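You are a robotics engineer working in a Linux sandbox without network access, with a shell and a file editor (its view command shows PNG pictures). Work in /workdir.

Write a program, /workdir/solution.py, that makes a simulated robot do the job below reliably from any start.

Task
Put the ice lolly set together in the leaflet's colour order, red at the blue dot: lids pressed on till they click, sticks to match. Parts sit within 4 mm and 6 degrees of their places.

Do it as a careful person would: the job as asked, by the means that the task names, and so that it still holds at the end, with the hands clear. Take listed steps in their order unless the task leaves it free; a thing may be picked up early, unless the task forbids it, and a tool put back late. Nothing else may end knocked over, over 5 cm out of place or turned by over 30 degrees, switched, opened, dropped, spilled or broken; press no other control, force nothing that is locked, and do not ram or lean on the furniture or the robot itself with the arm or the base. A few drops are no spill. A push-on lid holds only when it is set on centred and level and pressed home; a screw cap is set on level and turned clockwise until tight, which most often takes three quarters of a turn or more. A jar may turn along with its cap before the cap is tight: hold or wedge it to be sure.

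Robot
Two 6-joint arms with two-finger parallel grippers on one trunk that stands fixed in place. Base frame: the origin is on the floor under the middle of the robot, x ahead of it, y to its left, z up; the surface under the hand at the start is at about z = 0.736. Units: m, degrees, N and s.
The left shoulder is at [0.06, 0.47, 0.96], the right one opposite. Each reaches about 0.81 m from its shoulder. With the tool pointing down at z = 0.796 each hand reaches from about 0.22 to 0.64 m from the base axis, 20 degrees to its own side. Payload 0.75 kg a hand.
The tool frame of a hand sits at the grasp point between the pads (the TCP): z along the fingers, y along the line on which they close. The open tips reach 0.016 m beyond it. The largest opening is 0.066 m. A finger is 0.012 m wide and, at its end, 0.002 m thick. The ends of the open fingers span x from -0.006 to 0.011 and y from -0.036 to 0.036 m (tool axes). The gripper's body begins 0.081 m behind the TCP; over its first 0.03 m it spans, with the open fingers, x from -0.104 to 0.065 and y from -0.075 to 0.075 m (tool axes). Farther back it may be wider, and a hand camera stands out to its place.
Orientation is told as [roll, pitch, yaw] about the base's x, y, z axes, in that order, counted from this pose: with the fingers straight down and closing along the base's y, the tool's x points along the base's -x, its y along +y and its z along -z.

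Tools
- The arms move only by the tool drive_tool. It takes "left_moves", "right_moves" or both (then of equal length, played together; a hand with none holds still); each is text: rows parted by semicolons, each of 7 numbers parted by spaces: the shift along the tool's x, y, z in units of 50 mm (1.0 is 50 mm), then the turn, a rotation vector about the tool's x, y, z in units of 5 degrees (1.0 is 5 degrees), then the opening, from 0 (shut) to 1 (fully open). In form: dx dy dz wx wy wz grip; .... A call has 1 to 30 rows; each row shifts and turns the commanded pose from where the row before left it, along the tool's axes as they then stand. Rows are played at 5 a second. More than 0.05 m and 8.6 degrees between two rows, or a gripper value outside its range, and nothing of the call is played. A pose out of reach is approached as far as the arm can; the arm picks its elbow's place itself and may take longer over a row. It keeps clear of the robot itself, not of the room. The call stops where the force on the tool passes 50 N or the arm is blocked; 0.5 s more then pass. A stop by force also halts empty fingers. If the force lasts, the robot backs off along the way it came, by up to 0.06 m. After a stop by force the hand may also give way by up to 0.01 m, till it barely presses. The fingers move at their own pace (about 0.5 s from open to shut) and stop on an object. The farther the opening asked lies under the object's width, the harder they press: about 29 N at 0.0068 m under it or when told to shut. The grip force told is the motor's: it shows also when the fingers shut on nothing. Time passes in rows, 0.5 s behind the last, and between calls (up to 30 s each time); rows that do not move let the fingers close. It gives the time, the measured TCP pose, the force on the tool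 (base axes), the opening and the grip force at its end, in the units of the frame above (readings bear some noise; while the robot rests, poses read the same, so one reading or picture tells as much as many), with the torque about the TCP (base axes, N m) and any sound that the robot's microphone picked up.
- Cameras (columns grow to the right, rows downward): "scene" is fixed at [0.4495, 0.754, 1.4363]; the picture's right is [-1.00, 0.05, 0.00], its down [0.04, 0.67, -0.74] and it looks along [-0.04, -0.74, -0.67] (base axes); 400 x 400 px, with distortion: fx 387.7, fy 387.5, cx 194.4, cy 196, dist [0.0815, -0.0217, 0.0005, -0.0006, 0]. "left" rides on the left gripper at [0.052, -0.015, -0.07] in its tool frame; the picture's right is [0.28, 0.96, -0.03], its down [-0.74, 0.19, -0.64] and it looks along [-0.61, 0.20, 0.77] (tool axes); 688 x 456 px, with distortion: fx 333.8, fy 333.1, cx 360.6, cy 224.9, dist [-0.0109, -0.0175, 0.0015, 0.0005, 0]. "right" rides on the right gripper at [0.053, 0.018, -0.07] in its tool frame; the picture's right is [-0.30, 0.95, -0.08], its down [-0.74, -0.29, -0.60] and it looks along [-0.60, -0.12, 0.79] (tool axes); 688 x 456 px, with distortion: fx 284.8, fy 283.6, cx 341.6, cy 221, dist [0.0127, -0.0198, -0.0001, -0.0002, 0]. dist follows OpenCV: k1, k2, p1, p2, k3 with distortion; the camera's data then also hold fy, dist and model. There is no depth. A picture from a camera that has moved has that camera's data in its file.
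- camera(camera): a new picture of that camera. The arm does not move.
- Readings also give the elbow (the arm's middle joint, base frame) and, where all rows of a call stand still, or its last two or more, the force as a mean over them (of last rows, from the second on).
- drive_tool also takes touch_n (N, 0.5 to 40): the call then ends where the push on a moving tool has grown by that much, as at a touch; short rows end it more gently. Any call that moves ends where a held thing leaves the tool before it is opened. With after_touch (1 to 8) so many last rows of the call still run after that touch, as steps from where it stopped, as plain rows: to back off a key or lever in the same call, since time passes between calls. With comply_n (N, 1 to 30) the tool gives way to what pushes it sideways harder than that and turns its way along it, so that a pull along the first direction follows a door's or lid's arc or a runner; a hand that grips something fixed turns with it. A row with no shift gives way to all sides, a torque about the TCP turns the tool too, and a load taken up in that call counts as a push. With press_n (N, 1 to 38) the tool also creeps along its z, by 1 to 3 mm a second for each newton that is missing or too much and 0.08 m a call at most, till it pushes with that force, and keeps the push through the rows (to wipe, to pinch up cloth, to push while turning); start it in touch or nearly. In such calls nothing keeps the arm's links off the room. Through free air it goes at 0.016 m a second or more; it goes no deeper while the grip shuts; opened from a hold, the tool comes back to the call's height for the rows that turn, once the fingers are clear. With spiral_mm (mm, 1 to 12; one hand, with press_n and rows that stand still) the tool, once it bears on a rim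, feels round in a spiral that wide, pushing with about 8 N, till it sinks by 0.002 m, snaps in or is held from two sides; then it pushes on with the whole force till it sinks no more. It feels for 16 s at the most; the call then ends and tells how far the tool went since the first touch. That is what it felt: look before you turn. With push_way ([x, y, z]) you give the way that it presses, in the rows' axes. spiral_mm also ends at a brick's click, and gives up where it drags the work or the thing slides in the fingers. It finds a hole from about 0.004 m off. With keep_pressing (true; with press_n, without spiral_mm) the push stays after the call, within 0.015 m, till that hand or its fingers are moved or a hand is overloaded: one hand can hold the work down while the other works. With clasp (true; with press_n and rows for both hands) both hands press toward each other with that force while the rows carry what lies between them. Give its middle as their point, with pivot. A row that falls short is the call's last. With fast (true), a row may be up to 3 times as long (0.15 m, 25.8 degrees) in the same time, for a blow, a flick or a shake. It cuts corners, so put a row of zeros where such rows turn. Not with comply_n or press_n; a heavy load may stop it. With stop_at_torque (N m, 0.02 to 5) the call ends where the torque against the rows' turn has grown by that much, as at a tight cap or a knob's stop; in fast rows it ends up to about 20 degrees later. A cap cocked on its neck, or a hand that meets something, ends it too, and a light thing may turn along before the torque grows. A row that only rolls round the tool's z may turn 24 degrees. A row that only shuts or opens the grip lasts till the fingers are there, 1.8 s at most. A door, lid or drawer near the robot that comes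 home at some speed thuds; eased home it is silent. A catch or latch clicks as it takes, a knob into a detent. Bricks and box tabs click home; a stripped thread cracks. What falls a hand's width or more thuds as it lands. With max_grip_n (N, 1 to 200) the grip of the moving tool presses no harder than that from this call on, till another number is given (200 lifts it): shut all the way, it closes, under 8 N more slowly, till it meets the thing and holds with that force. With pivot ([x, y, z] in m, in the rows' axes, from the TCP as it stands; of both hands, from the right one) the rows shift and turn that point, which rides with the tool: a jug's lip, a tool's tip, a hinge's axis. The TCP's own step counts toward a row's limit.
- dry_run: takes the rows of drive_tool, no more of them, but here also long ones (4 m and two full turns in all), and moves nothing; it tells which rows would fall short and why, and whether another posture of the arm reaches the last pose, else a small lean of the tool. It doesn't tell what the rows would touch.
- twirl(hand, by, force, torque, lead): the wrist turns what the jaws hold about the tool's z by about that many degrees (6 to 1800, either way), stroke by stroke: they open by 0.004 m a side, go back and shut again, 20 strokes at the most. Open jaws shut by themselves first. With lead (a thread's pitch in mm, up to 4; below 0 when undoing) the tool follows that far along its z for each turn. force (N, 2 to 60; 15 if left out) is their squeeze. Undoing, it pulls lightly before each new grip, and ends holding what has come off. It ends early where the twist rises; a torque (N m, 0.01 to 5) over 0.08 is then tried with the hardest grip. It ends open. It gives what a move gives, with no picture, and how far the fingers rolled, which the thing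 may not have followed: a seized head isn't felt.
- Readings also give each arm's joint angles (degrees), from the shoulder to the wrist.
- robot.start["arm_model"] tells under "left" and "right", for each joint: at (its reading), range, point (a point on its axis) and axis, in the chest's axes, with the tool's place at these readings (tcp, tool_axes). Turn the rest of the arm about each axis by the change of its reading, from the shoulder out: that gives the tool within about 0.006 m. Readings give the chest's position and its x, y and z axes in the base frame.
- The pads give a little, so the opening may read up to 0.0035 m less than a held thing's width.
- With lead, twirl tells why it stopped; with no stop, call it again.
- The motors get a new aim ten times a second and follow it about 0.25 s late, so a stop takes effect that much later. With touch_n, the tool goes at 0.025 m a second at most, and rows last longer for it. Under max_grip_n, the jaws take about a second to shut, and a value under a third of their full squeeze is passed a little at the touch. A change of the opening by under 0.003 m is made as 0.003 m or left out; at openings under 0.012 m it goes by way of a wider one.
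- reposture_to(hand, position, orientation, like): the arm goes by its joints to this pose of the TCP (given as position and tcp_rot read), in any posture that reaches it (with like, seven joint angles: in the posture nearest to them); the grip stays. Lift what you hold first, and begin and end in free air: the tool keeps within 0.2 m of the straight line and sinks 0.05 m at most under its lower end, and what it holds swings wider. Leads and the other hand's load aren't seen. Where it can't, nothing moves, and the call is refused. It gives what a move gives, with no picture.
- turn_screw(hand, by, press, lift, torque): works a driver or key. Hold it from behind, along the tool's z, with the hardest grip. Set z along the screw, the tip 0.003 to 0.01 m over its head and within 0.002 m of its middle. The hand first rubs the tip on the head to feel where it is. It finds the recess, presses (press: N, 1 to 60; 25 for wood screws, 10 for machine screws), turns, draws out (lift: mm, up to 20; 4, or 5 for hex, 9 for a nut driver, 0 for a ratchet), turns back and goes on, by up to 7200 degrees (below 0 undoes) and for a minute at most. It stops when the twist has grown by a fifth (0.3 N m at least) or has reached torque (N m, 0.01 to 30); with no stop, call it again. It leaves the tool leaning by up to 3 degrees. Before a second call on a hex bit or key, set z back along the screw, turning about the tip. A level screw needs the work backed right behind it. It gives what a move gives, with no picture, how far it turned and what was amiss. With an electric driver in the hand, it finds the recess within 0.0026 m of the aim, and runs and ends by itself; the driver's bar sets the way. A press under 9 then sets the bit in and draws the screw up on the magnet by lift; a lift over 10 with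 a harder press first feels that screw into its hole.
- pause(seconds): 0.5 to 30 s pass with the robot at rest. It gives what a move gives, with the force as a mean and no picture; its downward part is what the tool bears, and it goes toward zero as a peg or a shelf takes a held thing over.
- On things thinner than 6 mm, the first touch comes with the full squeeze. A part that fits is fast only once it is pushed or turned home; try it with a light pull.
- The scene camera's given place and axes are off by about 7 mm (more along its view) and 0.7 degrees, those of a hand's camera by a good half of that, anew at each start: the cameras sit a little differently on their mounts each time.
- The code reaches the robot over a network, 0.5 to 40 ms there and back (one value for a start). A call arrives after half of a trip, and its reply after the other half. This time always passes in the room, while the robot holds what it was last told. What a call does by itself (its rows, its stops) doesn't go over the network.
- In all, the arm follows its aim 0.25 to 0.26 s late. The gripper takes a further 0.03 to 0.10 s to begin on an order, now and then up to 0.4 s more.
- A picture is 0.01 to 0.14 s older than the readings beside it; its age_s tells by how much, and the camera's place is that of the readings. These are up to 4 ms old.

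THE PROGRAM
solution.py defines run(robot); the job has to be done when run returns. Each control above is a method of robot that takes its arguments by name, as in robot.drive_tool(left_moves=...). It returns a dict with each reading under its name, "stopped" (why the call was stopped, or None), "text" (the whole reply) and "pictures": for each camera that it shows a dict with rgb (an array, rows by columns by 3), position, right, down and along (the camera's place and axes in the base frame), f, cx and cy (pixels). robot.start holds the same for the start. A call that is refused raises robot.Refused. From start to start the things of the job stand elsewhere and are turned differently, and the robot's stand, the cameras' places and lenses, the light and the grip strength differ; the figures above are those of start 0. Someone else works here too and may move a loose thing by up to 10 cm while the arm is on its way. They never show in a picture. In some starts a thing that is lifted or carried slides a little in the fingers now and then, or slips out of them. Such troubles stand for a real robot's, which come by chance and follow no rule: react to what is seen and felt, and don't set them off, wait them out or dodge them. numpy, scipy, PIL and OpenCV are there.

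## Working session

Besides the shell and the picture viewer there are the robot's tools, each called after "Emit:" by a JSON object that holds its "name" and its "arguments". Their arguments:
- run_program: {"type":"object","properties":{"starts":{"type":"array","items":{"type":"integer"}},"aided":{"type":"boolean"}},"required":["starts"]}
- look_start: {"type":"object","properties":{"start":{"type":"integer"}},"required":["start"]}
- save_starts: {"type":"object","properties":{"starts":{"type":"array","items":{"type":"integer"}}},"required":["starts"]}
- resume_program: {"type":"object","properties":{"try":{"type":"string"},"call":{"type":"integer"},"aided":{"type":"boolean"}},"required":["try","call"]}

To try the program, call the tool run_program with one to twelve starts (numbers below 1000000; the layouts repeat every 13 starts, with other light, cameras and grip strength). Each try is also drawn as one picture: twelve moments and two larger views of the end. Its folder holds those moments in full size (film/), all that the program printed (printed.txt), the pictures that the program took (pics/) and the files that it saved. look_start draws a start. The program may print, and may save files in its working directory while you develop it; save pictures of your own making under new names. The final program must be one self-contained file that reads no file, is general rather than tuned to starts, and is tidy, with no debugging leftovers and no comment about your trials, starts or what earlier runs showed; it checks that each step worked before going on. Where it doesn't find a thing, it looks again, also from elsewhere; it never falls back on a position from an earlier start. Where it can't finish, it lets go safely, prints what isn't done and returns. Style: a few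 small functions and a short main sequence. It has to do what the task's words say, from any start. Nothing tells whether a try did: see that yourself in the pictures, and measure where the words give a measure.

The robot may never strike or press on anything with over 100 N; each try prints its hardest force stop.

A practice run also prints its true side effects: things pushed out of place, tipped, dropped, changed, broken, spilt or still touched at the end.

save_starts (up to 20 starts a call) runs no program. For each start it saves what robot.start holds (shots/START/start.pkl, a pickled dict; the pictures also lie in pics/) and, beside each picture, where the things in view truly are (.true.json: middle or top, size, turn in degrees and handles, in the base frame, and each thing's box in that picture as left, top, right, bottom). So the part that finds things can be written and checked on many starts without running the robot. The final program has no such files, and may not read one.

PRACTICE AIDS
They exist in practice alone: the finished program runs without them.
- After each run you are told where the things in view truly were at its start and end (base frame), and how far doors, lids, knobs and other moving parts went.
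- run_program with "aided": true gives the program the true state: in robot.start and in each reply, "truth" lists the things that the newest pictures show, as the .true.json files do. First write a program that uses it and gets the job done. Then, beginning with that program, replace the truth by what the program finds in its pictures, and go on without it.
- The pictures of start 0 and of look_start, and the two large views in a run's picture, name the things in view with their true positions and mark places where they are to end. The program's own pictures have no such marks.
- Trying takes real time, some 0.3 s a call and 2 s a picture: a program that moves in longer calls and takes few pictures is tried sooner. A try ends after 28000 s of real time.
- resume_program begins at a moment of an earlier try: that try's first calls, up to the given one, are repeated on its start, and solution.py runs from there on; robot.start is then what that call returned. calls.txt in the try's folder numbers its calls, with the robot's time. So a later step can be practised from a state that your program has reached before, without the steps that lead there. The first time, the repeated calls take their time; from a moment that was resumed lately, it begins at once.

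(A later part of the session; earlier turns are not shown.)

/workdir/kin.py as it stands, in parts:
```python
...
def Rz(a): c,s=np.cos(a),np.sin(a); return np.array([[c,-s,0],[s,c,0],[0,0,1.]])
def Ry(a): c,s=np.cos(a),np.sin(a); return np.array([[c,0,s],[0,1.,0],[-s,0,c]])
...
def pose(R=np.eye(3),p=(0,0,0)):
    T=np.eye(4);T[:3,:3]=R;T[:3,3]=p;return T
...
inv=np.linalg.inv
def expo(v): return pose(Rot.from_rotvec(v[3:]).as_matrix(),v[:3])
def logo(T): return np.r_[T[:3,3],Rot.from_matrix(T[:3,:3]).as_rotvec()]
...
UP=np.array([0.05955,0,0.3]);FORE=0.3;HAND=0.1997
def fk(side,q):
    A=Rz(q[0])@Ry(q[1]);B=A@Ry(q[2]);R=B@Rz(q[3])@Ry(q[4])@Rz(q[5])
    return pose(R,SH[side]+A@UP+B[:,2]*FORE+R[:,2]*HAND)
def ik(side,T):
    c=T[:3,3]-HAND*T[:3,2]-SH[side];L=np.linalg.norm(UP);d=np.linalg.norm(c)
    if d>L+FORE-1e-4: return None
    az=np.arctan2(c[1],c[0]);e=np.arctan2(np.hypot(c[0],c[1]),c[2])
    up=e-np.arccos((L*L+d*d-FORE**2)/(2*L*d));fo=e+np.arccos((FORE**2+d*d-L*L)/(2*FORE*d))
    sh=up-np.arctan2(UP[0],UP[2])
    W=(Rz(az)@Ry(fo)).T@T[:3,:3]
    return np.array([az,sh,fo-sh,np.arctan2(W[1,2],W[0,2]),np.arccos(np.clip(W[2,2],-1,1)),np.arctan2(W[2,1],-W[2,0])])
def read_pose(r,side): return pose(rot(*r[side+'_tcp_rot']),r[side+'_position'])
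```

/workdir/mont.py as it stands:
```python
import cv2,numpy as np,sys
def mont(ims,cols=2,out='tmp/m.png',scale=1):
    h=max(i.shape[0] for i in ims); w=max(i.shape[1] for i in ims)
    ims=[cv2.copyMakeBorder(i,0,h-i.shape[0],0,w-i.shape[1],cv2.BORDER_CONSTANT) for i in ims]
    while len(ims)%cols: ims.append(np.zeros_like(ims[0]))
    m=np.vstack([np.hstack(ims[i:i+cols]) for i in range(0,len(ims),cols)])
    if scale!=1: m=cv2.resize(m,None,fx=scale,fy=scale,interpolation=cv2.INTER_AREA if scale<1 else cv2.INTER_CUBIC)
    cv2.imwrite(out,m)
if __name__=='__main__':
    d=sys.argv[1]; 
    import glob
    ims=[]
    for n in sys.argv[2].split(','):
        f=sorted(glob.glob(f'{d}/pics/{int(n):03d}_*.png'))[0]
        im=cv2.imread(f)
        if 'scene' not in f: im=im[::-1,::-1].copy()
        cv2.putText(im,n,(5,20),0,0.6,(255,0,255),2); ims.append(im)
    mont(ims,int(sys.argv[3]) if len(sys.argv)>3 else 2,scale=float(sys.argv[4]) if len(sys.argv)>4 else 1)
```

View /workdir/tmp/m.png

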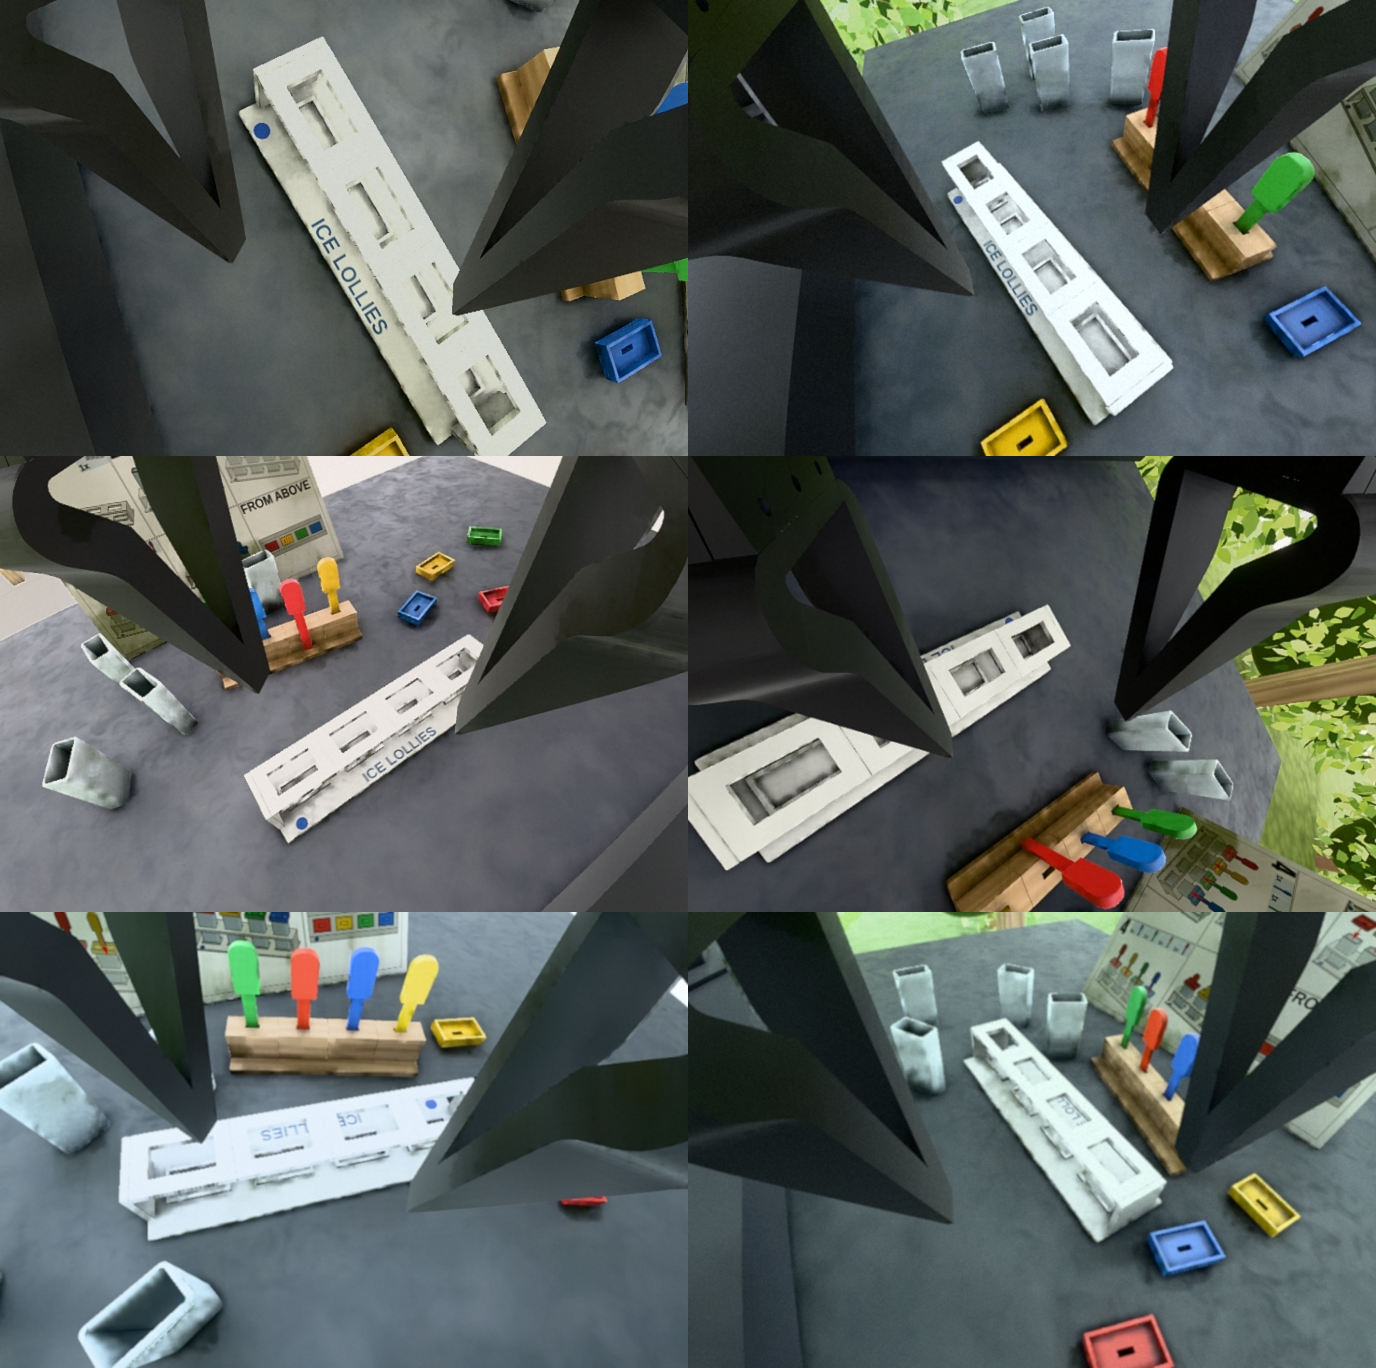

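```bash
cd /workdir
cat > vis.py <<'EOF'
from kin import *
import cv2
MM=1e-3
def ring(lx,ly,z,r=0,at=(0,0)):
    "Outline of a (rounded) rectangle, anticlockwise."
    pts=[]
    for k,(sx,sy) in enumerate([(1,1),(-1,1),(-1,-1),(1,-1)]):
        for a in (np.linspace(0,90,4) if r else [0]):
            a=(a+90*k)*D
            pts.append([at[0]+sx*(lx/2-r)+r*np.cos(a),at[1]+sy*(ly/2-r)+r*np.sin(a),z])
    return np.array(pts)*MM
def block(lx,ly,z0,z1,r=0,at=(0,0)): return ring(lx,ly,z0,r,at),ring(lx,ly,z1,r,at)
class Shape:
    def __init__(s,solids,holes=(),step=2.5,counts=None):
        s.planes=[];A=[];B=[]
        for lo,hi in list(solids)+list(holes):
            nx=np.roll(lo,-1,0);N=np.cross(nx-lo,hi-lo);up=np.cross(lo[1]-lo[0],lo[2]-lo[1])
            N=np.vstack([N,up,up]);P=np.vstack([lo,lo[0],hi[0]])
            N*=(np.sign(((P-(lo+hi).mean(0)/2)*N).sum(1))/np.linalg.norm(N,axis=1))[:,None]
            s.planes.append((N,(N*P).sum(1)))
            A+=[lo,hi,lo];B+=[nx,np.roll(hi,-1,0),hi]
        s.n=len(solids);A=np.vstack(A);B=np.vstack(B);L=np.linalg.norm(B-A,axis=1)
        s.counts=counts if counts is not None else np.round(L/(step*MM)-0.2).astype(int)
        i=np.repeat(np.arange(len(A)),s.counts);f=np.concatenate([(np.arange(c)+.5)/max(c,1) for c in s.counts])
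        s.pts=A[i]+(B-A)[i]*f[:,None];s.tan=((B-A)/np.maximum(L,1e-9)[:,None])[i];s.edge=i
        s.corners=np.vstack([np.vstack(p) for p in solids])
    def cast(s,o,d):
        "First hit of rays o+t*d: t and the surface normal."
        t0=[];t1=[];n0=[]
        for k,(N,c) in enumerate(s.planes):
            den=d@N.T;den[np.abs(den)<1e-12]=1e-12
            t=(c-N@o)/den
            a=np.where(den<0,t,-np.inf);b=np.where(den>0,t,np.inf)
            t0.append(a.max(1));t1.append(b.min(1));n0.append(N[a.argmax(1)] if k<s.n else -N[b.argmin(1)])
        t0=np.array(t0);t1=np.array(t1);c=np.vstack([t0[:s.n],t1[s.n:]])
        ins=(c[:,None]+1e-7>t0)&(c[:,None]+1e-7<t1)
        c=np.where(ins[:,:s.n].any(1)&~ins[:,s.n:].any(1)&(t0<t1)&(c>0),c,np.inf)
        k=c.argmin(0);j=np.arange(len(d))
        return c[k,j],np.array(n0)[k,j]
class View:
    def __init__(s,pic):
        s.rgb=pic['rgb'].astype(np.float32);s.h,s.w=s.rgb.shape[:2]
        s.K=np.array([[pic['f'],0,pic['cx']],[0,pic.get('fy',pic['f']),pic['cy']],[0,0,1]]);s.dist=np.array(pic.get('dist',np.zeros(5)),float)
        R=Rot.from_matrix(np.array([pic['right'],pic['down'],pic['along']]).T).as_matrix()
        s.T=pose(R,pic['position'])
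        s.rgb=cv2.undistort(s.rgb,s.K,s.dist) if 0 else s.rgb
    def px(s,P):
        z=np.maximum(P[...,2],1e-3);x=P[...,0]/z;y=P[...,1]/z;r=np.minimum(x*x+y*y,3);k1,k2,p1,p2,k3=s.dist
        g=1+r*(k1+r*(k2+r*k3))
        return np.stack([s.K[0,0]*(x*g+2*p1*x*y+p2*(r+2*x*x))+s.K[0,2],s.K[1,1]*(y*g+p1*(r+2*y*y)+2*p2*x*y)+s.K[1,2]],-1)
    def rays(s,uv):
        p=cv2.undistortPoints(np.asarray(uv,float).reshape(-1,1,2),s.K,s.dist)[:,0]
        return np.c_[p,np.ones(len(p))]
def tf(T,P): return P@T[:3,:3].T+T[:3,3]
def outline(view,shape,X):
    "Visible edge samples of shape at X (camera frame): index, pixel, normal (towards the darker side), is-silhouette"
    P=tf(X,shape.pts);uv=view.px(P)
    i=np.nonzero((P[:,2]>0.02)&(uv>4).all(1)&(uv<[view.w-5,view.h-5]).all(1))[0];P=P[i];uv=uv[i]
    T=shape.tan[i]@X[:3,:3].T;side=np.cross(P,T);sn=np.linalg.norm(side,axis=1);dist=np.linalg.norm(P,axis=1)
    side*=(dist/np.maximum(sn,1e-9)/view.K[0,0])[:,None]
    n=view.px(P+side)-uv;n/=np.maximum(np.linalg.norm(n,axis=1),1e-9)[:,None]
    Y=inv(X);o=Y[:3,3]
    (ta,na),(tb,nb),(tc,nc),(td,nd)=[shape.cast(o,(P+k*side)@Y[:3,:3].T) for k in (0.05,-0.05,2.5,-2.5)]
    tol=0.0015/dist
    vis=(np.abs(np.minimum(ta,tb)-1)<tol)&(sn>0.25*dist)
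    sil=np.isinf(ta)!=np.isinf(tb)
    with np.errstate(invalid='ignore'):
        crease=((na*nb).sum(1)<0.5)|(np.abs(ta-tb)>2*tol)
    la=np.where(np.isinf(ta),-9,na[:,2]-1e-1*(ta>tb+tol));lb=np.where(np.isinf(tb),-9,nb[:,2]-1e-1*(tb>ta+tol))
    n*=np.where(la>lb,-1,1)[:,None]
    ok=vis&(sil|(crease&(np.maximum(la,lb)>0.5)))
    sil&=np.isinf(tc)!=np.isinf(td)
    return i[ok],uv[ok],n[ok],sil[ok]
def search(img,uv,n,R,floor):
    "Offset along n of the best bright-to-dark step"
    k=np.arange(-R-2,R+2.1,0.5);t=np.c_[-n[:,1],n[:,0]]
    prof=0
    for a in (-1.5,0,1.5):
        m=(uv[:,None]+k[None,:,None]*n[:,None]+a*t[:,None]).astype(np.float32)
        prof=prof+cv2.remap(img,m[...,0],m[...,1],cv2.INTER_LINEAR,borderMode=cv2.BORDER_REPLICATE)/3
    g=cv2.filter2D(prof,-1,np.array([[1,2,2,0,-2,-2,-1]],np.float32)/5,borderType=cv2.BORDER_REPLICATE)
    pk=(g[:,1:-1]>=g[:,:-2])&(g[:,1:-1]>g[:,2:])&(np.abs(k[1:-1])<=R)
    sc=np.where(pk,np.sqrt(np.maximum(g[:,1:-1],0))*np.exp(-0.5*(k[1:-1]/R)**2),0)
    j=sc.argmax(1)+1;r=np.arange(len(uv));a,b,c=g[r,j-1],g[r,j],g[r,j+1]
    off=k[j]+0.25*(a-c)/np.minimum(a-2*b+c,-1e-6)
    return off,np.where(sc.max(1)>0,np.clip(b/floor-0.25,0,1),0)
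def draw(view,items,z=1):
    im=np.clip(view.rgb[:,:,::-1],0,255).astype(np.uint8).copy()
    if z!=1: im=cv2.resize(im,None,fx=z,fy=z,interpolation=cv2.INTER_CUBIC)
    for shape,X in items:
        i,uv,n,sil=outline(view,shape,X)
        for p,s in zip(uv,sil): cv2.circle(im,tuple(np.round(((p+.5)*z-.5)*16).astype(int)),12,(255,0,255) if s else (0,0,255),-1,cv2.LINE_AA,4)
    return im
EOF
cat > geo.py <<'EOF'
from vis import *
SP=dict(L=292,W=80,B=6,H=50,TW=52,TT=5,Y=8,P=70,WX=49,WY=29,EW=6,TL=292)
def stand(g=SP,counts=None):
    at=(0,g['Y'])
    return Shape([block(g['L'],g['W'],0,g['B']),block(g['TL'],g['TW'],g['H']-g['TT'],g['H'],at=at)]+[block(g['EW'],g['TW'],g['B'],g['H']-g['TT'],at=(s*(g['TL']-g['EW'])/2,g['Y'])) for s in (-1,1)],
        [block(g['WX'],g['WY'],g['H']-g['TT']-.1,g['H']+.001,at=((k-1.5)*g['P'],g['Y'])) for k in range(4)],4,counts)
def scaled(T,s):
    T=T.copy();T[:3,:3]*=s;return T
def fit1(view,shape,X,img,ranges=(30,20,12,8,5,3,3),mask=None,floor=20,silonly=10,prior=(0.02,0.1)):
    X0=X
    for R in ranges:
        i,uv,n,sil=outline(view,shape,X)
        k=np.ones(len(i),bool) if R<silonly else sil
        if mask is not None: k=k&~mask[uv[:,1].astype(int),uv[:,0].astype(int)]
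        i,uv,n,sil=i[k],uv[k],n[k],sil[k]
        if len(i)<10: return X,None
        off,w=search(img,uv,n,R,floor); tgt=uv+off[:,None]*n
        P=shape.pts[i]; c=pose(p=P.mean(0))
        for it in range(5):
            f=lambda v:((view.px(tf(X@c@expo(v)@inv(c),P))-tgt)*n).sum(1)
            r=f(np.zeros(6));J=np.array([(f(e*1e-5)-r)/1e-5 for e in np.eye(6)]).T
            ww=w/(1+(r/(0.15*R+0.2))**2)**(1 if it<2 else 2)
            H=J.T@(J*ww[:,None])+np.diag(np.repeat((R/3/np.array(prior))**2,3))
            X=X@c@expo(-np.linalg.solve(H,J.T@(ww*r)))@inv(c)
    return X,dict(i=i,tgt=tgt,n=n,w=w,r=r,sil=sil,q=((np.abs(r)<1)*w).sum()/len(r))
EOF
cat > an3.py <<'EOF'
from geo import *
import pickle,time
from mont import mont
L=pickle.load(open('runs/002_start0/log.pkl','rb'))
S=stand();ims=[]
for name,cam,r in L[:4]:
    v=View(r['pictures'][cam]);X=inv(v.T)@scaled(pose(Rz(-76*D),[0.361,0.069,0.7365]),1.063)
    g=v.rgb.mean(2);mask=cv2.erode((g<60).astype(np.uint8),np.ones((9,9)))>0
    t=time.time();X2,f=fit1(v,S,X,g);print(time.time()-t,f['q'],logo(scaled(X2,1/1.063)@inv(scaled(X,1/1.063))).round(3))
    ims.append(draw(v,[(S,X2)])[::-1,::-1])
mont(ims,2)
EOF
python3 an3.py
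```

```text
0.06836557388305664 0.3250373 [-0.001 -0.047  0.004 -0.208 -0.02   0.023]
0.04241824150085449 0.41986305 [-0.002 -0.017 -0.005 -0.127 -0.043  0.052]
0.044402122497558594 0.4199834 [ 0.015 -0.026  0.011 -0.182 -0.114  0.042]
0.048432111740112305 0.37247127 [ 0.001  0.006  0.006  0.029 -0.099  0.063]
```

View /workdir/tmp/m.png

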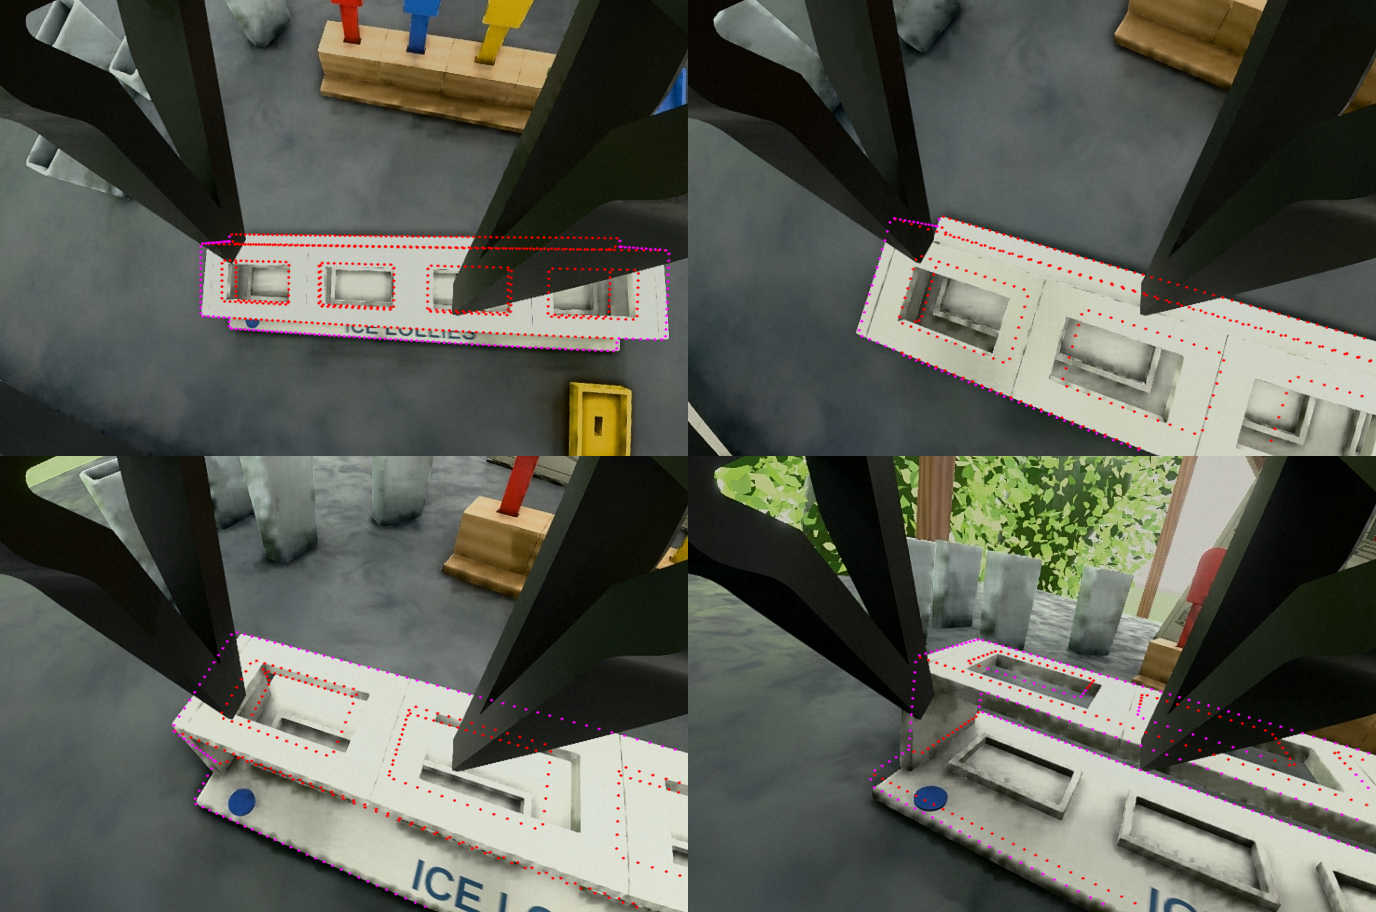

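```bash
cd /workdir; cat >> geo.py <<'EOF'
def calibrate(build,g,free,obs,rounds=(8,5,4,3,2,2),floor=15,verbose=True):
    "obs: list of dict(view,img,mask,X). Refines g and all X."
    g=dict(g)
    for R in rounds:
        S=build(g);dS=[(build({**g,k:g[k]+0.01},S.counts).pts-S.pts)/0.01 for k in free]
        data=[]
        for o in obs:
            i,uv,n,sil=outline(o['view'],S,o['X']);k=~o['mask'][uv[:,1].astype(int),uv[:,0].astype(int)]
            i,uv,n=i[k],uv[k],n[k];off,w=search(o['img'],uv,n,R,floor);data.append((i,uv+off[:,None]*n,n,w))
        x=np.zeros(len(free))
        for it in range(6):
            A=np.eye(len(free))*0.5;b=np.zeros(len(free));keep=[];res=[]
            pts=S.pts+np.tensordot(x,np.array(dS),1)
            for o,(i,tgt,n,w) in zip(obs,data):
                f=lambda v,P:((o['view'].px(tf(o['X']@expo(v),P))-tgt)*n).sum(1)
                z=np.zeros(6);r=f(z,pts[i]);J=np.array([(f(e*1e-5,pts[i])-r)/1e-5 for e in np.eye(6)]).T
                G=np.array([(f(z,pts[i]+d[i]*0.01)-r)/0.01 for d in dS]).T
                ww=w/(1+(r/(0.2*R+0.1))**2)**2;res.append(r[w>.5]);o['q']=((np.abs(r)<1)*w).sum()/len(r)
                Hi=inv(J.T@(J*ww[:,None])+np.diag([1e4]*3+[1e2]*3));C=J.T@(G*ww[:,None]);a=J.T@(ww*r)
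                A+=G.T@(G*ww[:,None])-C.T@Hi@C;b+=G.T@(ww*r)-C.T@Hi@a;keep.append((Hi,C,a))
            dx=-np.linalg.solve(A,b);x+=dx
            for o,(Hi,C,a) in zip(obs,keep): o['X']=o['X']@expo(-Hi@(a+C@dx))
        for k,v in zip(free,x): g[k]+=v
        if verbose: print(R,{k:round(float(g[k]),2) for k in free},'mad %.2f'%np.median(np.abs(np.concatenate(res))))
    return g
def static_mask(pics):
    m=np.percentile([cv2.GaussianBlur(p['rgb'].mean(2),(0,0),1) for p in pics],97,axis=0)
    sd=np.std([cv2.GaussianBlur(p['rgb'].mean(2),(0,0),1) for p in pics],axis=0)
    return m,sd
EOF
cat > an4.py <<'EOF'
from geo import *
import pickle
from mont import mont
ims=[]
for s in [0,4]:
    L=pickle.load(open(f'runs/003_start{s}/log.pkl','rb'))
    for side in ('left','right'):
        m,sd=static_mask([e['pic'] for e in L if e['kind']=='pic' and e['tag']=='view' and e['side']==side])
        ims.append(cv2.cvtColor(np.clip(sd*6,0,255).astype(np.uint8)[::-1,::-1].copy(),cv2.COLOR_GRAY2BGR))
mont(ims,2,scale=0.6)
EOF
python3 an4.py
```

```text
(no output)
```

View /workdir/tmp/m.png

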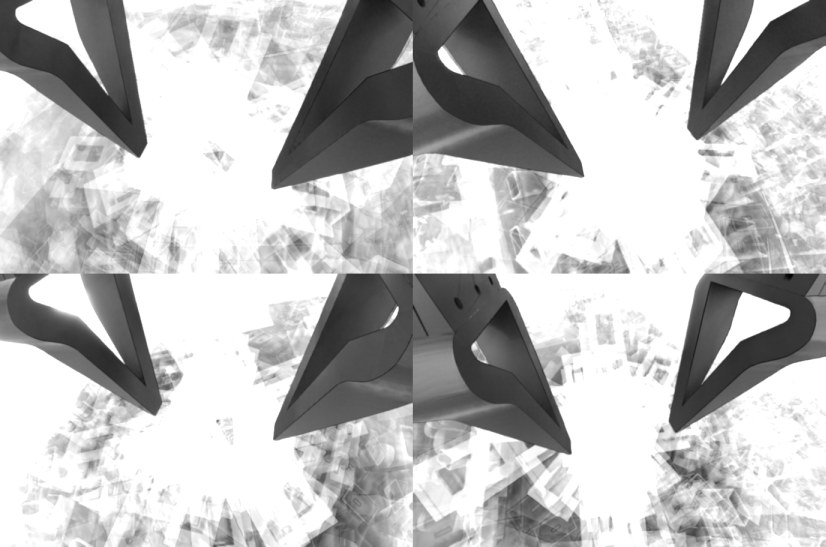

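```bash
cd /workdir; cat > an5.py <<'EOF'
from geo import *
import pickle
from mont import mont
obs=[]
SP.update(TW=50,Y=6,WX=48,WY=28,P=70)
S=stand(SP)
for s in [0,4,9]:
    L=pickle.load(open(f'runs/003_start{s}/log.pkl','rb'))
    st=[t for t in L[0]['r']['truth'] if t['name']=='lolly stand'][0];sc=st['size'][0]/0.292
    W=scaled(pose(Rz(st['yaw']*D),st['centre'][:2]+[st['centre'][2]-0.025*sc]),sc)
    for side in ('left','right'):
        E=[e for e in L if e['kind']=='pic' and e['side']==side]
        m,sd=static_mask([e['pic'] for e in E if e['tag']=='view'])
        mk=((m<95)&(sd<25)).astype(np.uint8);mk=cv2.morphologyEx(mk,cv2.MORPH_OPEN,np.ones((5,5)))
        mask=cv2.dilate(mk,np.ones((11,11)))>0
        for e in E:
            v=View(e['pic']);g=v.rgb.min(2)
            X,f=fit1(v,S,inv(v.T)@W,g,mask=mask,ranges=(40,30,20,12,8,5),prior=(0.01,0.05))
            if f: obs.append(dict(view=v,img=g,mask=mask,X=X,q=f['q'],start=s,side=side,e=e,W=W,sc=sc))
use=[o for o in obs if o['e']['tag']=='view'];print(np.round([o['q'] for o in use],2))
use=[o for o in use if o['q']>0.3 and o['start']!=9]
g=calibrate(stand,SP,['W','B','H','TW','TT','Y','P','WX','WY','TL'],use,rounds=(8,6,5,4,3,2,2))
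pickle.dump((g,obs),open('tmp/standobs.pkl','wb'))
S=stand(g)
mont([draw(o['view'],[(S,o['X'])])[::-1,::-1] for o in use[3:60:15]],2)
EOF
python3 an5.py
```

```text
[0.6  0.51 0.37 0.45 0.48 0.34 0.54 0.52 0.47 0.38 0.45 0.42 0.4  0.42
 0.53 0.42 0.51 0.37 0.38 0.42 0.51 0.31 0.28 0.41 0.35 0.4  0.43 0.51
 0.47 0.45 0.57 0.51 0.59 0.51 0.54 0.52 0.49 0.51 0.49 0.54 0.54 0.6
 0.58 0.52 0.52 0.5  0.47 0.46 0.43 0.47 0.41 0.48 0.46 0.38 0.42 0.43
 0.51 0.41 0.48 0.45 0.51 0.49 0.55 0.49 0.47 0.54 0.53 0.5  0.54 0.4
 0.42 0.3  0.37 0.26 0.49 0.3  0.37 0.3  0.51 0.4  0.47 0.43 0.39 0.56
 0.51 0.6  0.61 0.53 0.59 0.61 0.59 0.56 0.58 0.59 0.57 0.59 0.61 0.57
 0.65 0.57 0.51 0.53 0.52 0.44 0.36 0.44 0.44 0.35 0.44 0.38 0.28 0.24
 0.34 0.35 0.39 0.52 0.44 0.43 0.33 0.35 0.37 0.43 0.51 0.4  0.4  0.41
 0.5  0.55 0.34 0.55 0.46 0.43 0.41 0.4  0.49 0.48 0.3  0.33 0.38 0.38
 0.36 0.44 0.41 0.45 0.38 0.41 0.34 0.31 0.35 0.57 0.29 0.36 0.35 0.48
 0.41 0.5 ]
8 {'W': 79.92, 'B': 0.07, 'H': 46.27, 'TW': 50.36, 'TT': 5.5, 'Y': 0.28, 'P': 69.92, 'WX': 45.06, 'WY': 24.78, 'TL': 291.57} mad 0.27
6 {'W': 80.02, 'B': 0.02, 'H': 46.17, 'TW': 50.32, 'TT': 5.59, 'Y': -0.34, 'P': 69.89, 'WX': 45.13, 'WY': 24.91, 'TL': 291.44} mad 0.19
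5 {'W': 80.03, 'B': 0.02, 'H': 46.22, 'TW': 50.27, 'TT': 5.58, 'Y': -0.38, 'P': 69.88, 'WX': 45.16, 'WY': 24.98, 'TL': 291.41} mad 0.18
4 {'W': 80.03, 'B': 0.02, 'H': 46.23, 'TW': 50.21, 'TT': 5.54, 'Y': -0.38, 'P': 69.89, 'WX': 45.18, 'WY': 25.06, 'TL': 291.4} mad 0.16
3 {'W': 80.03, 'B': 0.01, 'H': 46.24, 'TW': 50.15, 'TT': 5.51, 'Y': -0.39, 'P': 69.88, 'WX': 45.19, 'WY': 25.14, 'TL': 291.38} mad 0.15
2 {'W': 80.01, 'B': 0.01, 'H': 46.24, 'TW': 50.1, 'TT': 5.5, 'Y': -0.39, 'P': 69.88, 'WX': 45.2, 'WY': 25.2, 'TL': 291.37} mad 0.14
2 {'W': 80.0, 'B': 0.01, 'H': 46.23, 'TW': 50.09, 'TT': 5.5, 'Y': -0.39, 'P': 69.88, 'WX': 45.21, 'WY': 25.21, 'TL': 291.38} mad 0.13
```

View /workdir/tmp/m.png

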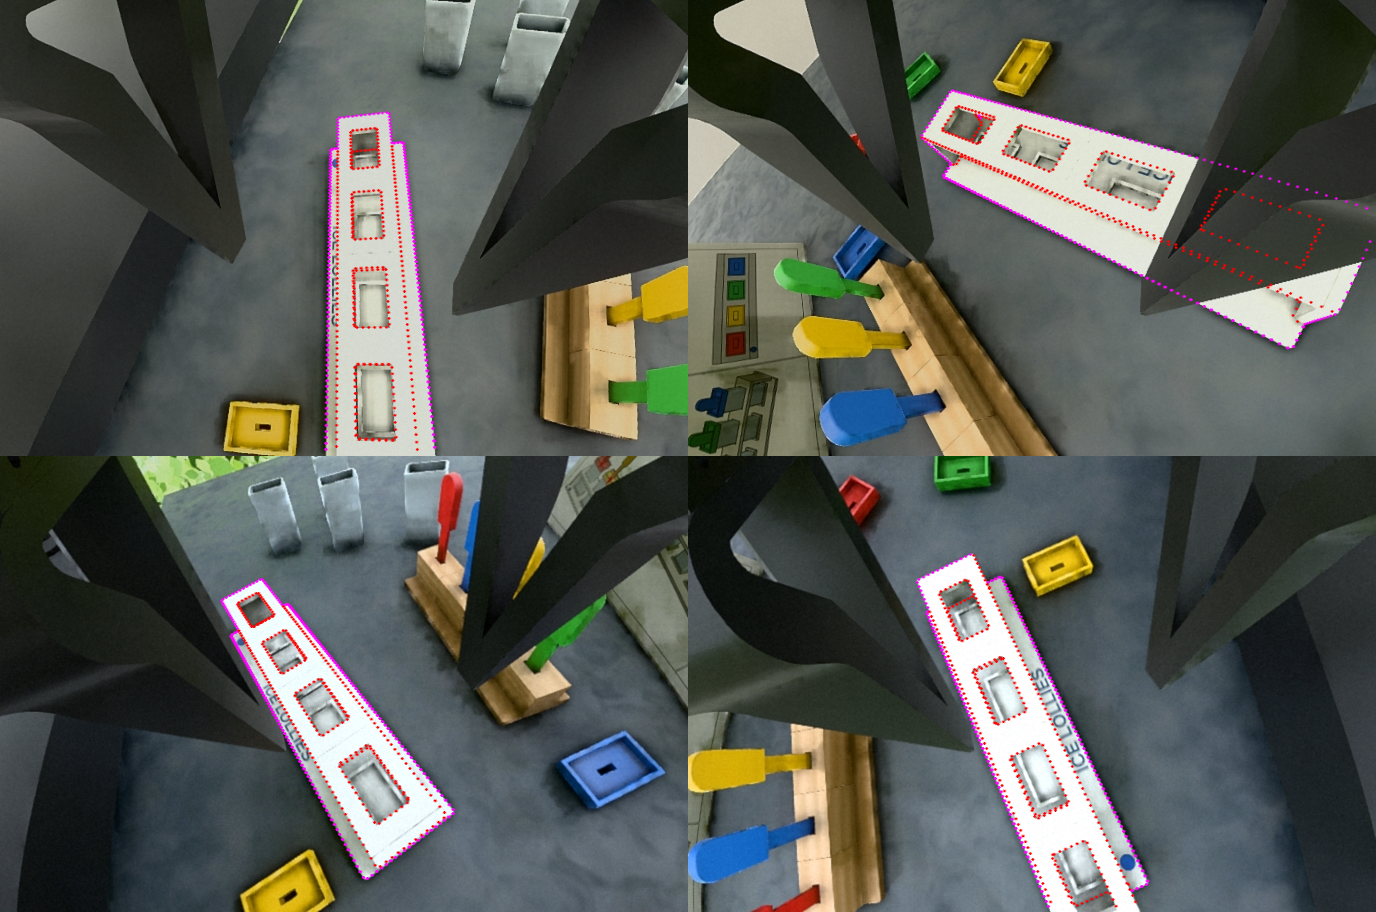

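```bash
cd /workdir
cat > an6.py <<'EOF'
from geo import *
import pickle
g,obs=pickle.load(open('tmp/standobs.pkl','rb'))
S=Shape([block(292,80,3.9,4),block(291.6,50.1,44.6,50.1)]+[block(6,50,4,44.6,at=(s*142.8,0)) for s in (-1,1)],[block(45.2,25.2,44.5,50.101,at=((k-1.5)*69.9,0)) for k in range(4)],4)
out=[]
for o in obs:
    best=None
    for X0,rg in ((inv(o['view'].T)@o['W'],(40,30,20,12,8,5,3,2,2)),(o['X'],(12,8,5,3,2,2))):
        X,f=fit1(o['view'],S,X0,o['img'],mask=o['mask'],ranges=rg,prior=(0.01,0.05))
        if f and (best is None or f['q']>best[1]['q']): best=X,f
    X,f=best;v=o['view'];P=S.pts[f['i']];r=f['r'];w=f['w']/(1+(r/0.5)**2)**2
    fn=lambda d:((v.px(tf(expo(d)@X,P))-f['tgt'])*f['n']).sum(1)
    J=np.array([(fn(e*1e-5)-fn(e*0))/1e-5 for e in np.eye(6)]).T
    e=o['e'];out.append(dict(start=o['start'],side=o['side'],tag=e['tag'],cmd=e['cmd'],read=e['read'],T=v.T,X=X,H=J.T@(J*w[:,None]),q=f['q'],W=o['W'],sc=o['sc']))
print(np.round([o['q'] for o in out if o['tag']=='view'],2))
pickle.dump(out,open('tmp/poses.pkl','wb'))
EOF
python3 an6.py
cat > an7.py <<'EOF'
from geo import *
import pickle
from scipy.optimize import least_squares
np.set_printoptions(suppress=True,precision=2,linewidth=200)
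out=pickle.load(open('tmp/poses.pkl','rb'))
def unscale(X,sc,k=1):
    Y=X.copy();Y[:3,:3]/=sc;Y[:3,3]*=k;return Y
def grav(q):
    A=Rz(q[0])@Ry(q[1]);B=A@Ry(q[2]);C=B@Rz(q[3]);R=C@Ry(q[4])@Rz(q[5])
    e=A@UP;w=e+B[:,2]*FORE
    ms=[(0.8,e*0.7),(0.8,e+B[:,2]*0.17),(0.9,w+R[:,2]*0.09)]
    tq=lambda ax,p,m:sum(np.cross(c-p,[0,0,-9.81*k])@ax for k,c in m)
    return np.array([0,tq(A[:,1],0*e,ms),tq(A[:,1],e,ms[1:]),tq(B[:,2],w,ms[2:]),tq(C[:,1],w,ms[2:]),0])
if __name__=='__main__':
  for s in (0,4,9):
   for side in ('left','right'):
    O=[o for o in out if o['start']==s and o['side']==side and o['tag']=='view' and o['q']>0.45 and ik(side,o['read']) is not None]
    sc=O[0]['sc'];W=unscale(O[0]['W'],sc);M=inv(O[0]['read'])@O[0]['T']
    Q=[ik(side,o['read']) for o in O];G=[grav(q) for q in Q]
    def res(x,mode):
        r=[]
        for o,q,gq in zip(O,Q,G):
            dq=x[:6]+(x[19:25]*gq if mode>0 else 0)+(x[25:31]*np.tanh(gq/0.05) if mode>1 else 0)
            C=fk(side,q+dq)@M@expo(x[6:12])
            Ct=W@expo(x[12:18])@inv(unscale(o['X'],sc,1+x[18]))
            r.append(np.r_[Ct[:3,3]-C[:3,3],Rot.from_matrix(Ct[:3,:3]@C[:3,:3].T).as_rotvec()])
        return np.array(r)
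    pr=np.r_[[0.05]*6,[0.003]*3,[0.006]*3,[0.0005]*3,1e-4,1e-4,0.005,0.002,[0.02]*6,[0.02]*6]
    r=res(np.zeros(31),0);print(s,side,len(O),'raw mean',r.mean(0)[:3]*1e3,r.mean(0)[3:]/D,'sd',r.std(0)[:3]*1e3,r.std(0)[3:]/D)
    for mode in (0,1):
        x=least_squares(lambda x:np.r_[(res(x,mode)/np.repeat([0.001,0.005],3)).ravel(),x/pr],np.zeros(31),loss='soft_l1').x
        r=res(x,mode);print('   mode',mode,'res',np.median(abs(r),0)[:3]*1.48e3,np.median(abs(r),0)[3:]*1.48/D,'dq',x[:6]/D,'cam',x[6:9]*1e3,x[9:12]/D,'k',x[19:25]/D if mode else '')
EOF
python3 an7.py
```

```text
[0.76 0.75 0.65 0.76 0.7  0.65 0.75 0.77 0.75 0.77 0.71 0.73 0.72 0.67
 0.77 0.75 0.77 0.61 0.7  0.65 0.65 0.62 0.61 0.63 0.74 0.61 0.74 0.63
 0.72 0.68 0.83 0.83 0.84 0.76 0.82 0.78 0.86 0.84 0.85 0.86 0.85 0.88
 0.84 0.86 0.81 0.87 0.86 0.64 0.84 0.79 0.64 0.82 0.75 0.61 0.61 0.65
 0.78 0.77 0.8  0.8  0.81 0.79 0.77 0.83 0.81 0.81 0.87 0.79 0.76 0.58
 0.64 0.62 0.61 0.64 0.67 0.52 0.62 0.61 0.81 0.66 0.78 0.72 0.62 0.72
 0.66 0.75 0.82 0.85 0.77 0.84 0.87 0.83 0.85 0.85 0.86 0.83 0.85 0.81
 0.89 0.78 0.82 0.75 0.83 0.65 0.56 0.75 0.66 0.56 0.65 0.65 0.62 0.62
 0.65 0.68 0.64 0.85 0.64 0.63 0.68 0.7  0.72 0.67 0.78 0.61 0.63 0.64
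 0.57 0.51 0.58 0.59 0.68 0.67 0.63 0.67 0.82 0.82 0.74 0.71 0.72 0.73
 0.73 0.69 0.71 0.69 0.7  0.68 0.66 0.7  0.75 0.7  0.72 0.75 0.71 0.8
 0.63 0.81]
0 left 26 raw mean [4.29 5.02 1.63] [-1.85  3.87  4.82] sd [5.2  3.94 4.89] [1.04 1.17 0.75]
   mode 0 res [1.06 0.66 0.85] [0.11 0.26 0.13] dq [ 1.62 -0.2   0.   -3.76  1.06 -3.05] cam [ 1.77 -3.38 -1.13] [-0.22  0.36  0.15] k 
   mode 1 res [1.1  0.59 0.9 ] [0.12 0.27 0.14] dq [ 1.62 -0.26 -0.38 -3.75  1.05 -3.05] cam [ 1.76 -3.38 -1.09] [-0.22  0.36  0.15] k [-0.    0.    0.11 -0.23 -0.06  0.  ]
0 right 26 raw mean [ 1.28  0.43 -2.73] [-0.72  0.37  1.09] sd [1.48 0.97 1.67] [0.62 0.5  0.18]
   mode 0 res [0.59 0.52 0.41] [0.09 0.18 0.1 ] dq [-0.11  0.51 -0.47  0.1   0.69 -0.79] cam [ 2.6  -0.84  0.4 ] [ 0.7  -0.04 -0.05] k 
   mode 1 res [0.55 0.57 0.4 ] [0.08 0.17 0.08] dq [-0.1   0.69 -1.5   0.08  0.74 -0.81] cam [ 2.63 -0.65  0.16] [ 0.65 -0.03 -0.04] k [ 0.   -0.02  0.25 -0.5  -0.59  0.  ]
4 left 26 raw mean [ 1.64 -0.    0.97] [ 0.9  -0.22  0.44] sd [3.24 3.17 1.59] [0.52 0.51 0.39]
   mode 0 res [1.88 0.78 1.46] [0.19 0.33 0.14] dq [-0.17  0.45 -0.49  1.01  0.64 -1.19] cam [ 2.02 -0.14 -2.1 ] [-0.12  0.05 -0.02] k 
   mode 1 res [1.9  0.73 1.37] [0.18 0.29 0.14] dq [-0.17  0.45 -0.65  1.    0.67 -1.18] cam [ 2.03 -0.09 -2.14] [-0.13  0.05 -0.02] k [ 0.   -0.    0.05  0.16 -0.5   0.  ]
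4 right 26 raw mean [ 1.24 -1.77  4.12] [-1.18 -0.13  1.46] sd [2.91 1.94 1.86] [0.34 0.58 0.27]
   mode 0 res [0.73 0.49 1.08] [0.07 0.19 0.13] dq [ 0.05  0.26 -0.51 -0.67  1.13 -1.46] cam [-1.35  0.49 -3.59] [-0.01  0.19  0.16] k 
   mode 1 res [0.76 0.46 1.27] [0.08 0.19 0.14] dq [ 0.05  0.43 -2.24 -0.68  1.17 -1.48] cam [-1.38  0.51 -3.7 ] [-0.04  0.2   0.16] k [ 0.   -0.02  0.43 -0.21 -0.65  0.  ]
9 left 26 raw mean [1.73 1.7  0.64] [-0.21  1.13 -1.78] sd [5.23 2.59 2.05] [0.61 1.   0.4 ]
   mode 0 res [1.05 0.52 1.03] [0.1  0.32 0.09] dq [ 0.63  0.4  -0.81 -1.33  1.54  2.33] cam [-1.4   2.2   1.33] [0.07 0.05 0.08] k 
   mode 1 res [1.19 0.52 0.87] [0.11 0.3  0.09] dq [ 0.62  0.81 -2.21 -1.33  1.5   2.36] cam [-1.33  2.28  1.17] [0.06 0.06 0.08] k [ 0.   -0.04  0.35 -0.03 -0.11  0.  ]
9 right 26 raw mean [-4.16  6.59 -0.71] [-1.74 -1.49 -3.48] sd [4.04 3.59 2.92] [1.34 1.76 1.02]
   mode 0 res [0.94 0.37 0.56] [0.11 0.35 0.06] dq [ 1.3   0.64 -0.87 -3.7   0.72  5.66] cam [2.81 2.64 0.2 ] [ 0.34 -0.23 -0.15] k 
   mode 1 res [0.92 0.39 0.56] [0.09 0.34 0.06] dq [ 1.31  0.79 -1.16 -3.71  0.73  5.68] cam [2.83 2.74 0.08] [ 0.32 -0.22 -0.14] k [-0.   -0.01  0.06 -0.23 -0.06  0.  ]
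```

```bash
cd /workdir; cat > an8.py <<'EOF'
from an7 import *
for s in (0,4,9):
    side='left'
    O=[o for o in out if o['start']==s and o['side']==side and o['tag'].startswith('stair')]
    sc=O[0]['sc'];W=unscale(O[0]['W'],sc);M=inv(O[0]['read'])@O[0]['T']
    t=np.array([ik(side,W@inv(unscale(o['X'],sc))@inv(M)) for o in O])/D
    c=np.array([ik(side,o['cmd']) for o in O])/D;m=np.array([ik(side,o['read']) for o in O])/D
    t-=np.median(t-m,0)
    for j in range(6):
        k=slice(8*j,8*j+8)
        print(s,j,'cmd',c[k,j]-c[0,j] if s==0 and j==1 else '','read-cmd',(m-c)[k,j],'true-read',(t-m)[k,j])
    print('all true-read sd',(t-m).std(0))
EOF
python3 an8.py
```

```text
0 0 cmd  read-cmd [-0.4  -0.11  0.18  0.27  0.29  0.41 -0.2  -0.16] true-read [-0.09 -0.1  -0.02  0.    0.06 -0.02  0.03 -0.03]
0 1 cmd [ 1.  2.  1.  0. -1. -2. -1.  0.] read-cmd [-0.54 -0.81  0.19  0.58  0.63  0.64 -0.52 -0.83] true-read [-0.07 -0.   -0.07 -0.03  0.02  0.    0.01  0.05]
0 2 cmd  read-cmd [-0.1  -0.46  0.52  0.1   0.21  0.26 -0.3  -0.39] true-read [ 0.01 -0.16 -0.02 -0.14 -0.12  0.04  0.13  0.08]
0 3 cmd  read-cmd [ 0.36 -0.03  0.32  0.92  0.81  0.4   0.29 -0.03] true-read [-0.12 -0.13 -0.03  0.02  0.17  0.09  0.14  0.26]
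0 4 cmd  read-cmd [-0.5  -0.34  0.3   0.12  0.12  0.59 -0.32  0.1 ] true-read [ 0.29 -0.05 -0.03  0.19 -0.03 -0.01 -0.2   0.04]
0 5 cmd  read-cmd [-0.03 -0.07  0.2   0.38 -0.36 -0.58 -0.12 -0.2 ] true-read [-0.19 -0.17 -0.14 -0.17 -0.19 -0.01  0.06  0.04]
all true-read sd [0.09 0.06 0.12 0.14 0.15 0.19]
4 0 cmd  read-cmd [-0.39 -0.27  0.19  0.03 -0.19 -0.02 -0.45 -0.5 ] true-read [ 0.06 -0.04 -0.17  0.01  0.07  0.04  0.07 -0.07]
4 1 cmd  read-cmd [-0.44 -0.31  0.65  0.77  1.02  0.94 -0.04 -0.48] true-read [ 0.12 -0.19 -0.05  0.02  0.1  -0.02  0.03 -0.04]
4 2 cmd  read-cmd [-0.25 -0.26  0.7   0.6   0.4   0.57 -0.25 -0.13] true-read [-0.32  0.2  -0.12 -0.08  0.    0.28  0.24 -0.21]
4 3 cmd  read-cmd [0.17 0.07 0.55 0.77 0.69 0.57 0.1  0.03] true-read [-0.08  0.01  0.06  0.17 -0.04 -0.04 -0.05  0.14]
4 4 cmd  read-cmd [-0.38 -0.39  0.34  0.13  0.26  0.25  0.   -0.39] true-read [-0.16 -0.04 -0.14  0.03 -0.08 -0.12  0.28  0.16]
4 5 cmd  read-cmd [-0.79 -0.61 -0.04 -0.13 -0.32 -0.19 -0.53 -0.67] true-read [-0.09 -0.19 -0.    0.22  0.24 -0.19  0.    0.09]
all true-read sd [0.1  0.09 0.18 0.1  0.19 0.15]
9 0 cmd  read-cmd [-0.05  0.01  0.34  0.27  0.25  0.18 -0.08 -0.12] true-read [ 0.04 -0.22  0.    0.01 -0.05  0.03 -0.05 -0.01]
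9 1 cmd  read-cmd [ 0.04 -0.25  1.03  2.06  1.91  1.71  0.73 -0.18] true-read [ 0.01  0.16  0.01 -0.34  0.02 -0.15  0.13  0.16]
9 2 cmd  read-cmd [-0.85  0.24 -0.83 -0.85 -0.15 -1.2  -0.28  1.33] true-read [-0.35 -0.14 -1.17 -0.85 -0.13 -1.08 -0.15  0.15]
9 3 cmd  read-cmd [-0.32 -0.21  0.24  0.26  0.37  0.37 -0.04 -0.36] true-read [-0.1   0.02  0.06 -0.01  0.05  0.02 -0.07 -0.04]
9 4 cmd  read-cmd [-0.64 -0.14  0.11  0.32 -0.01  0.52  0.03 -0.3 ] true-read [-0.19 -0.45 -0.22 -0.3  -0.28  0.18  0.12  0.23]
9 5 cmd  read-cmd [-0.19 -0.29  0.12  0.44  0.28  0.08 -0.22 -0.13] true-read [-0.11  0.06  0.   -0.26  0.07 -0.03  0.11  0.01]
all true-read sd [0.07 0.23 0.43 0.1  0.26 0.09]
```

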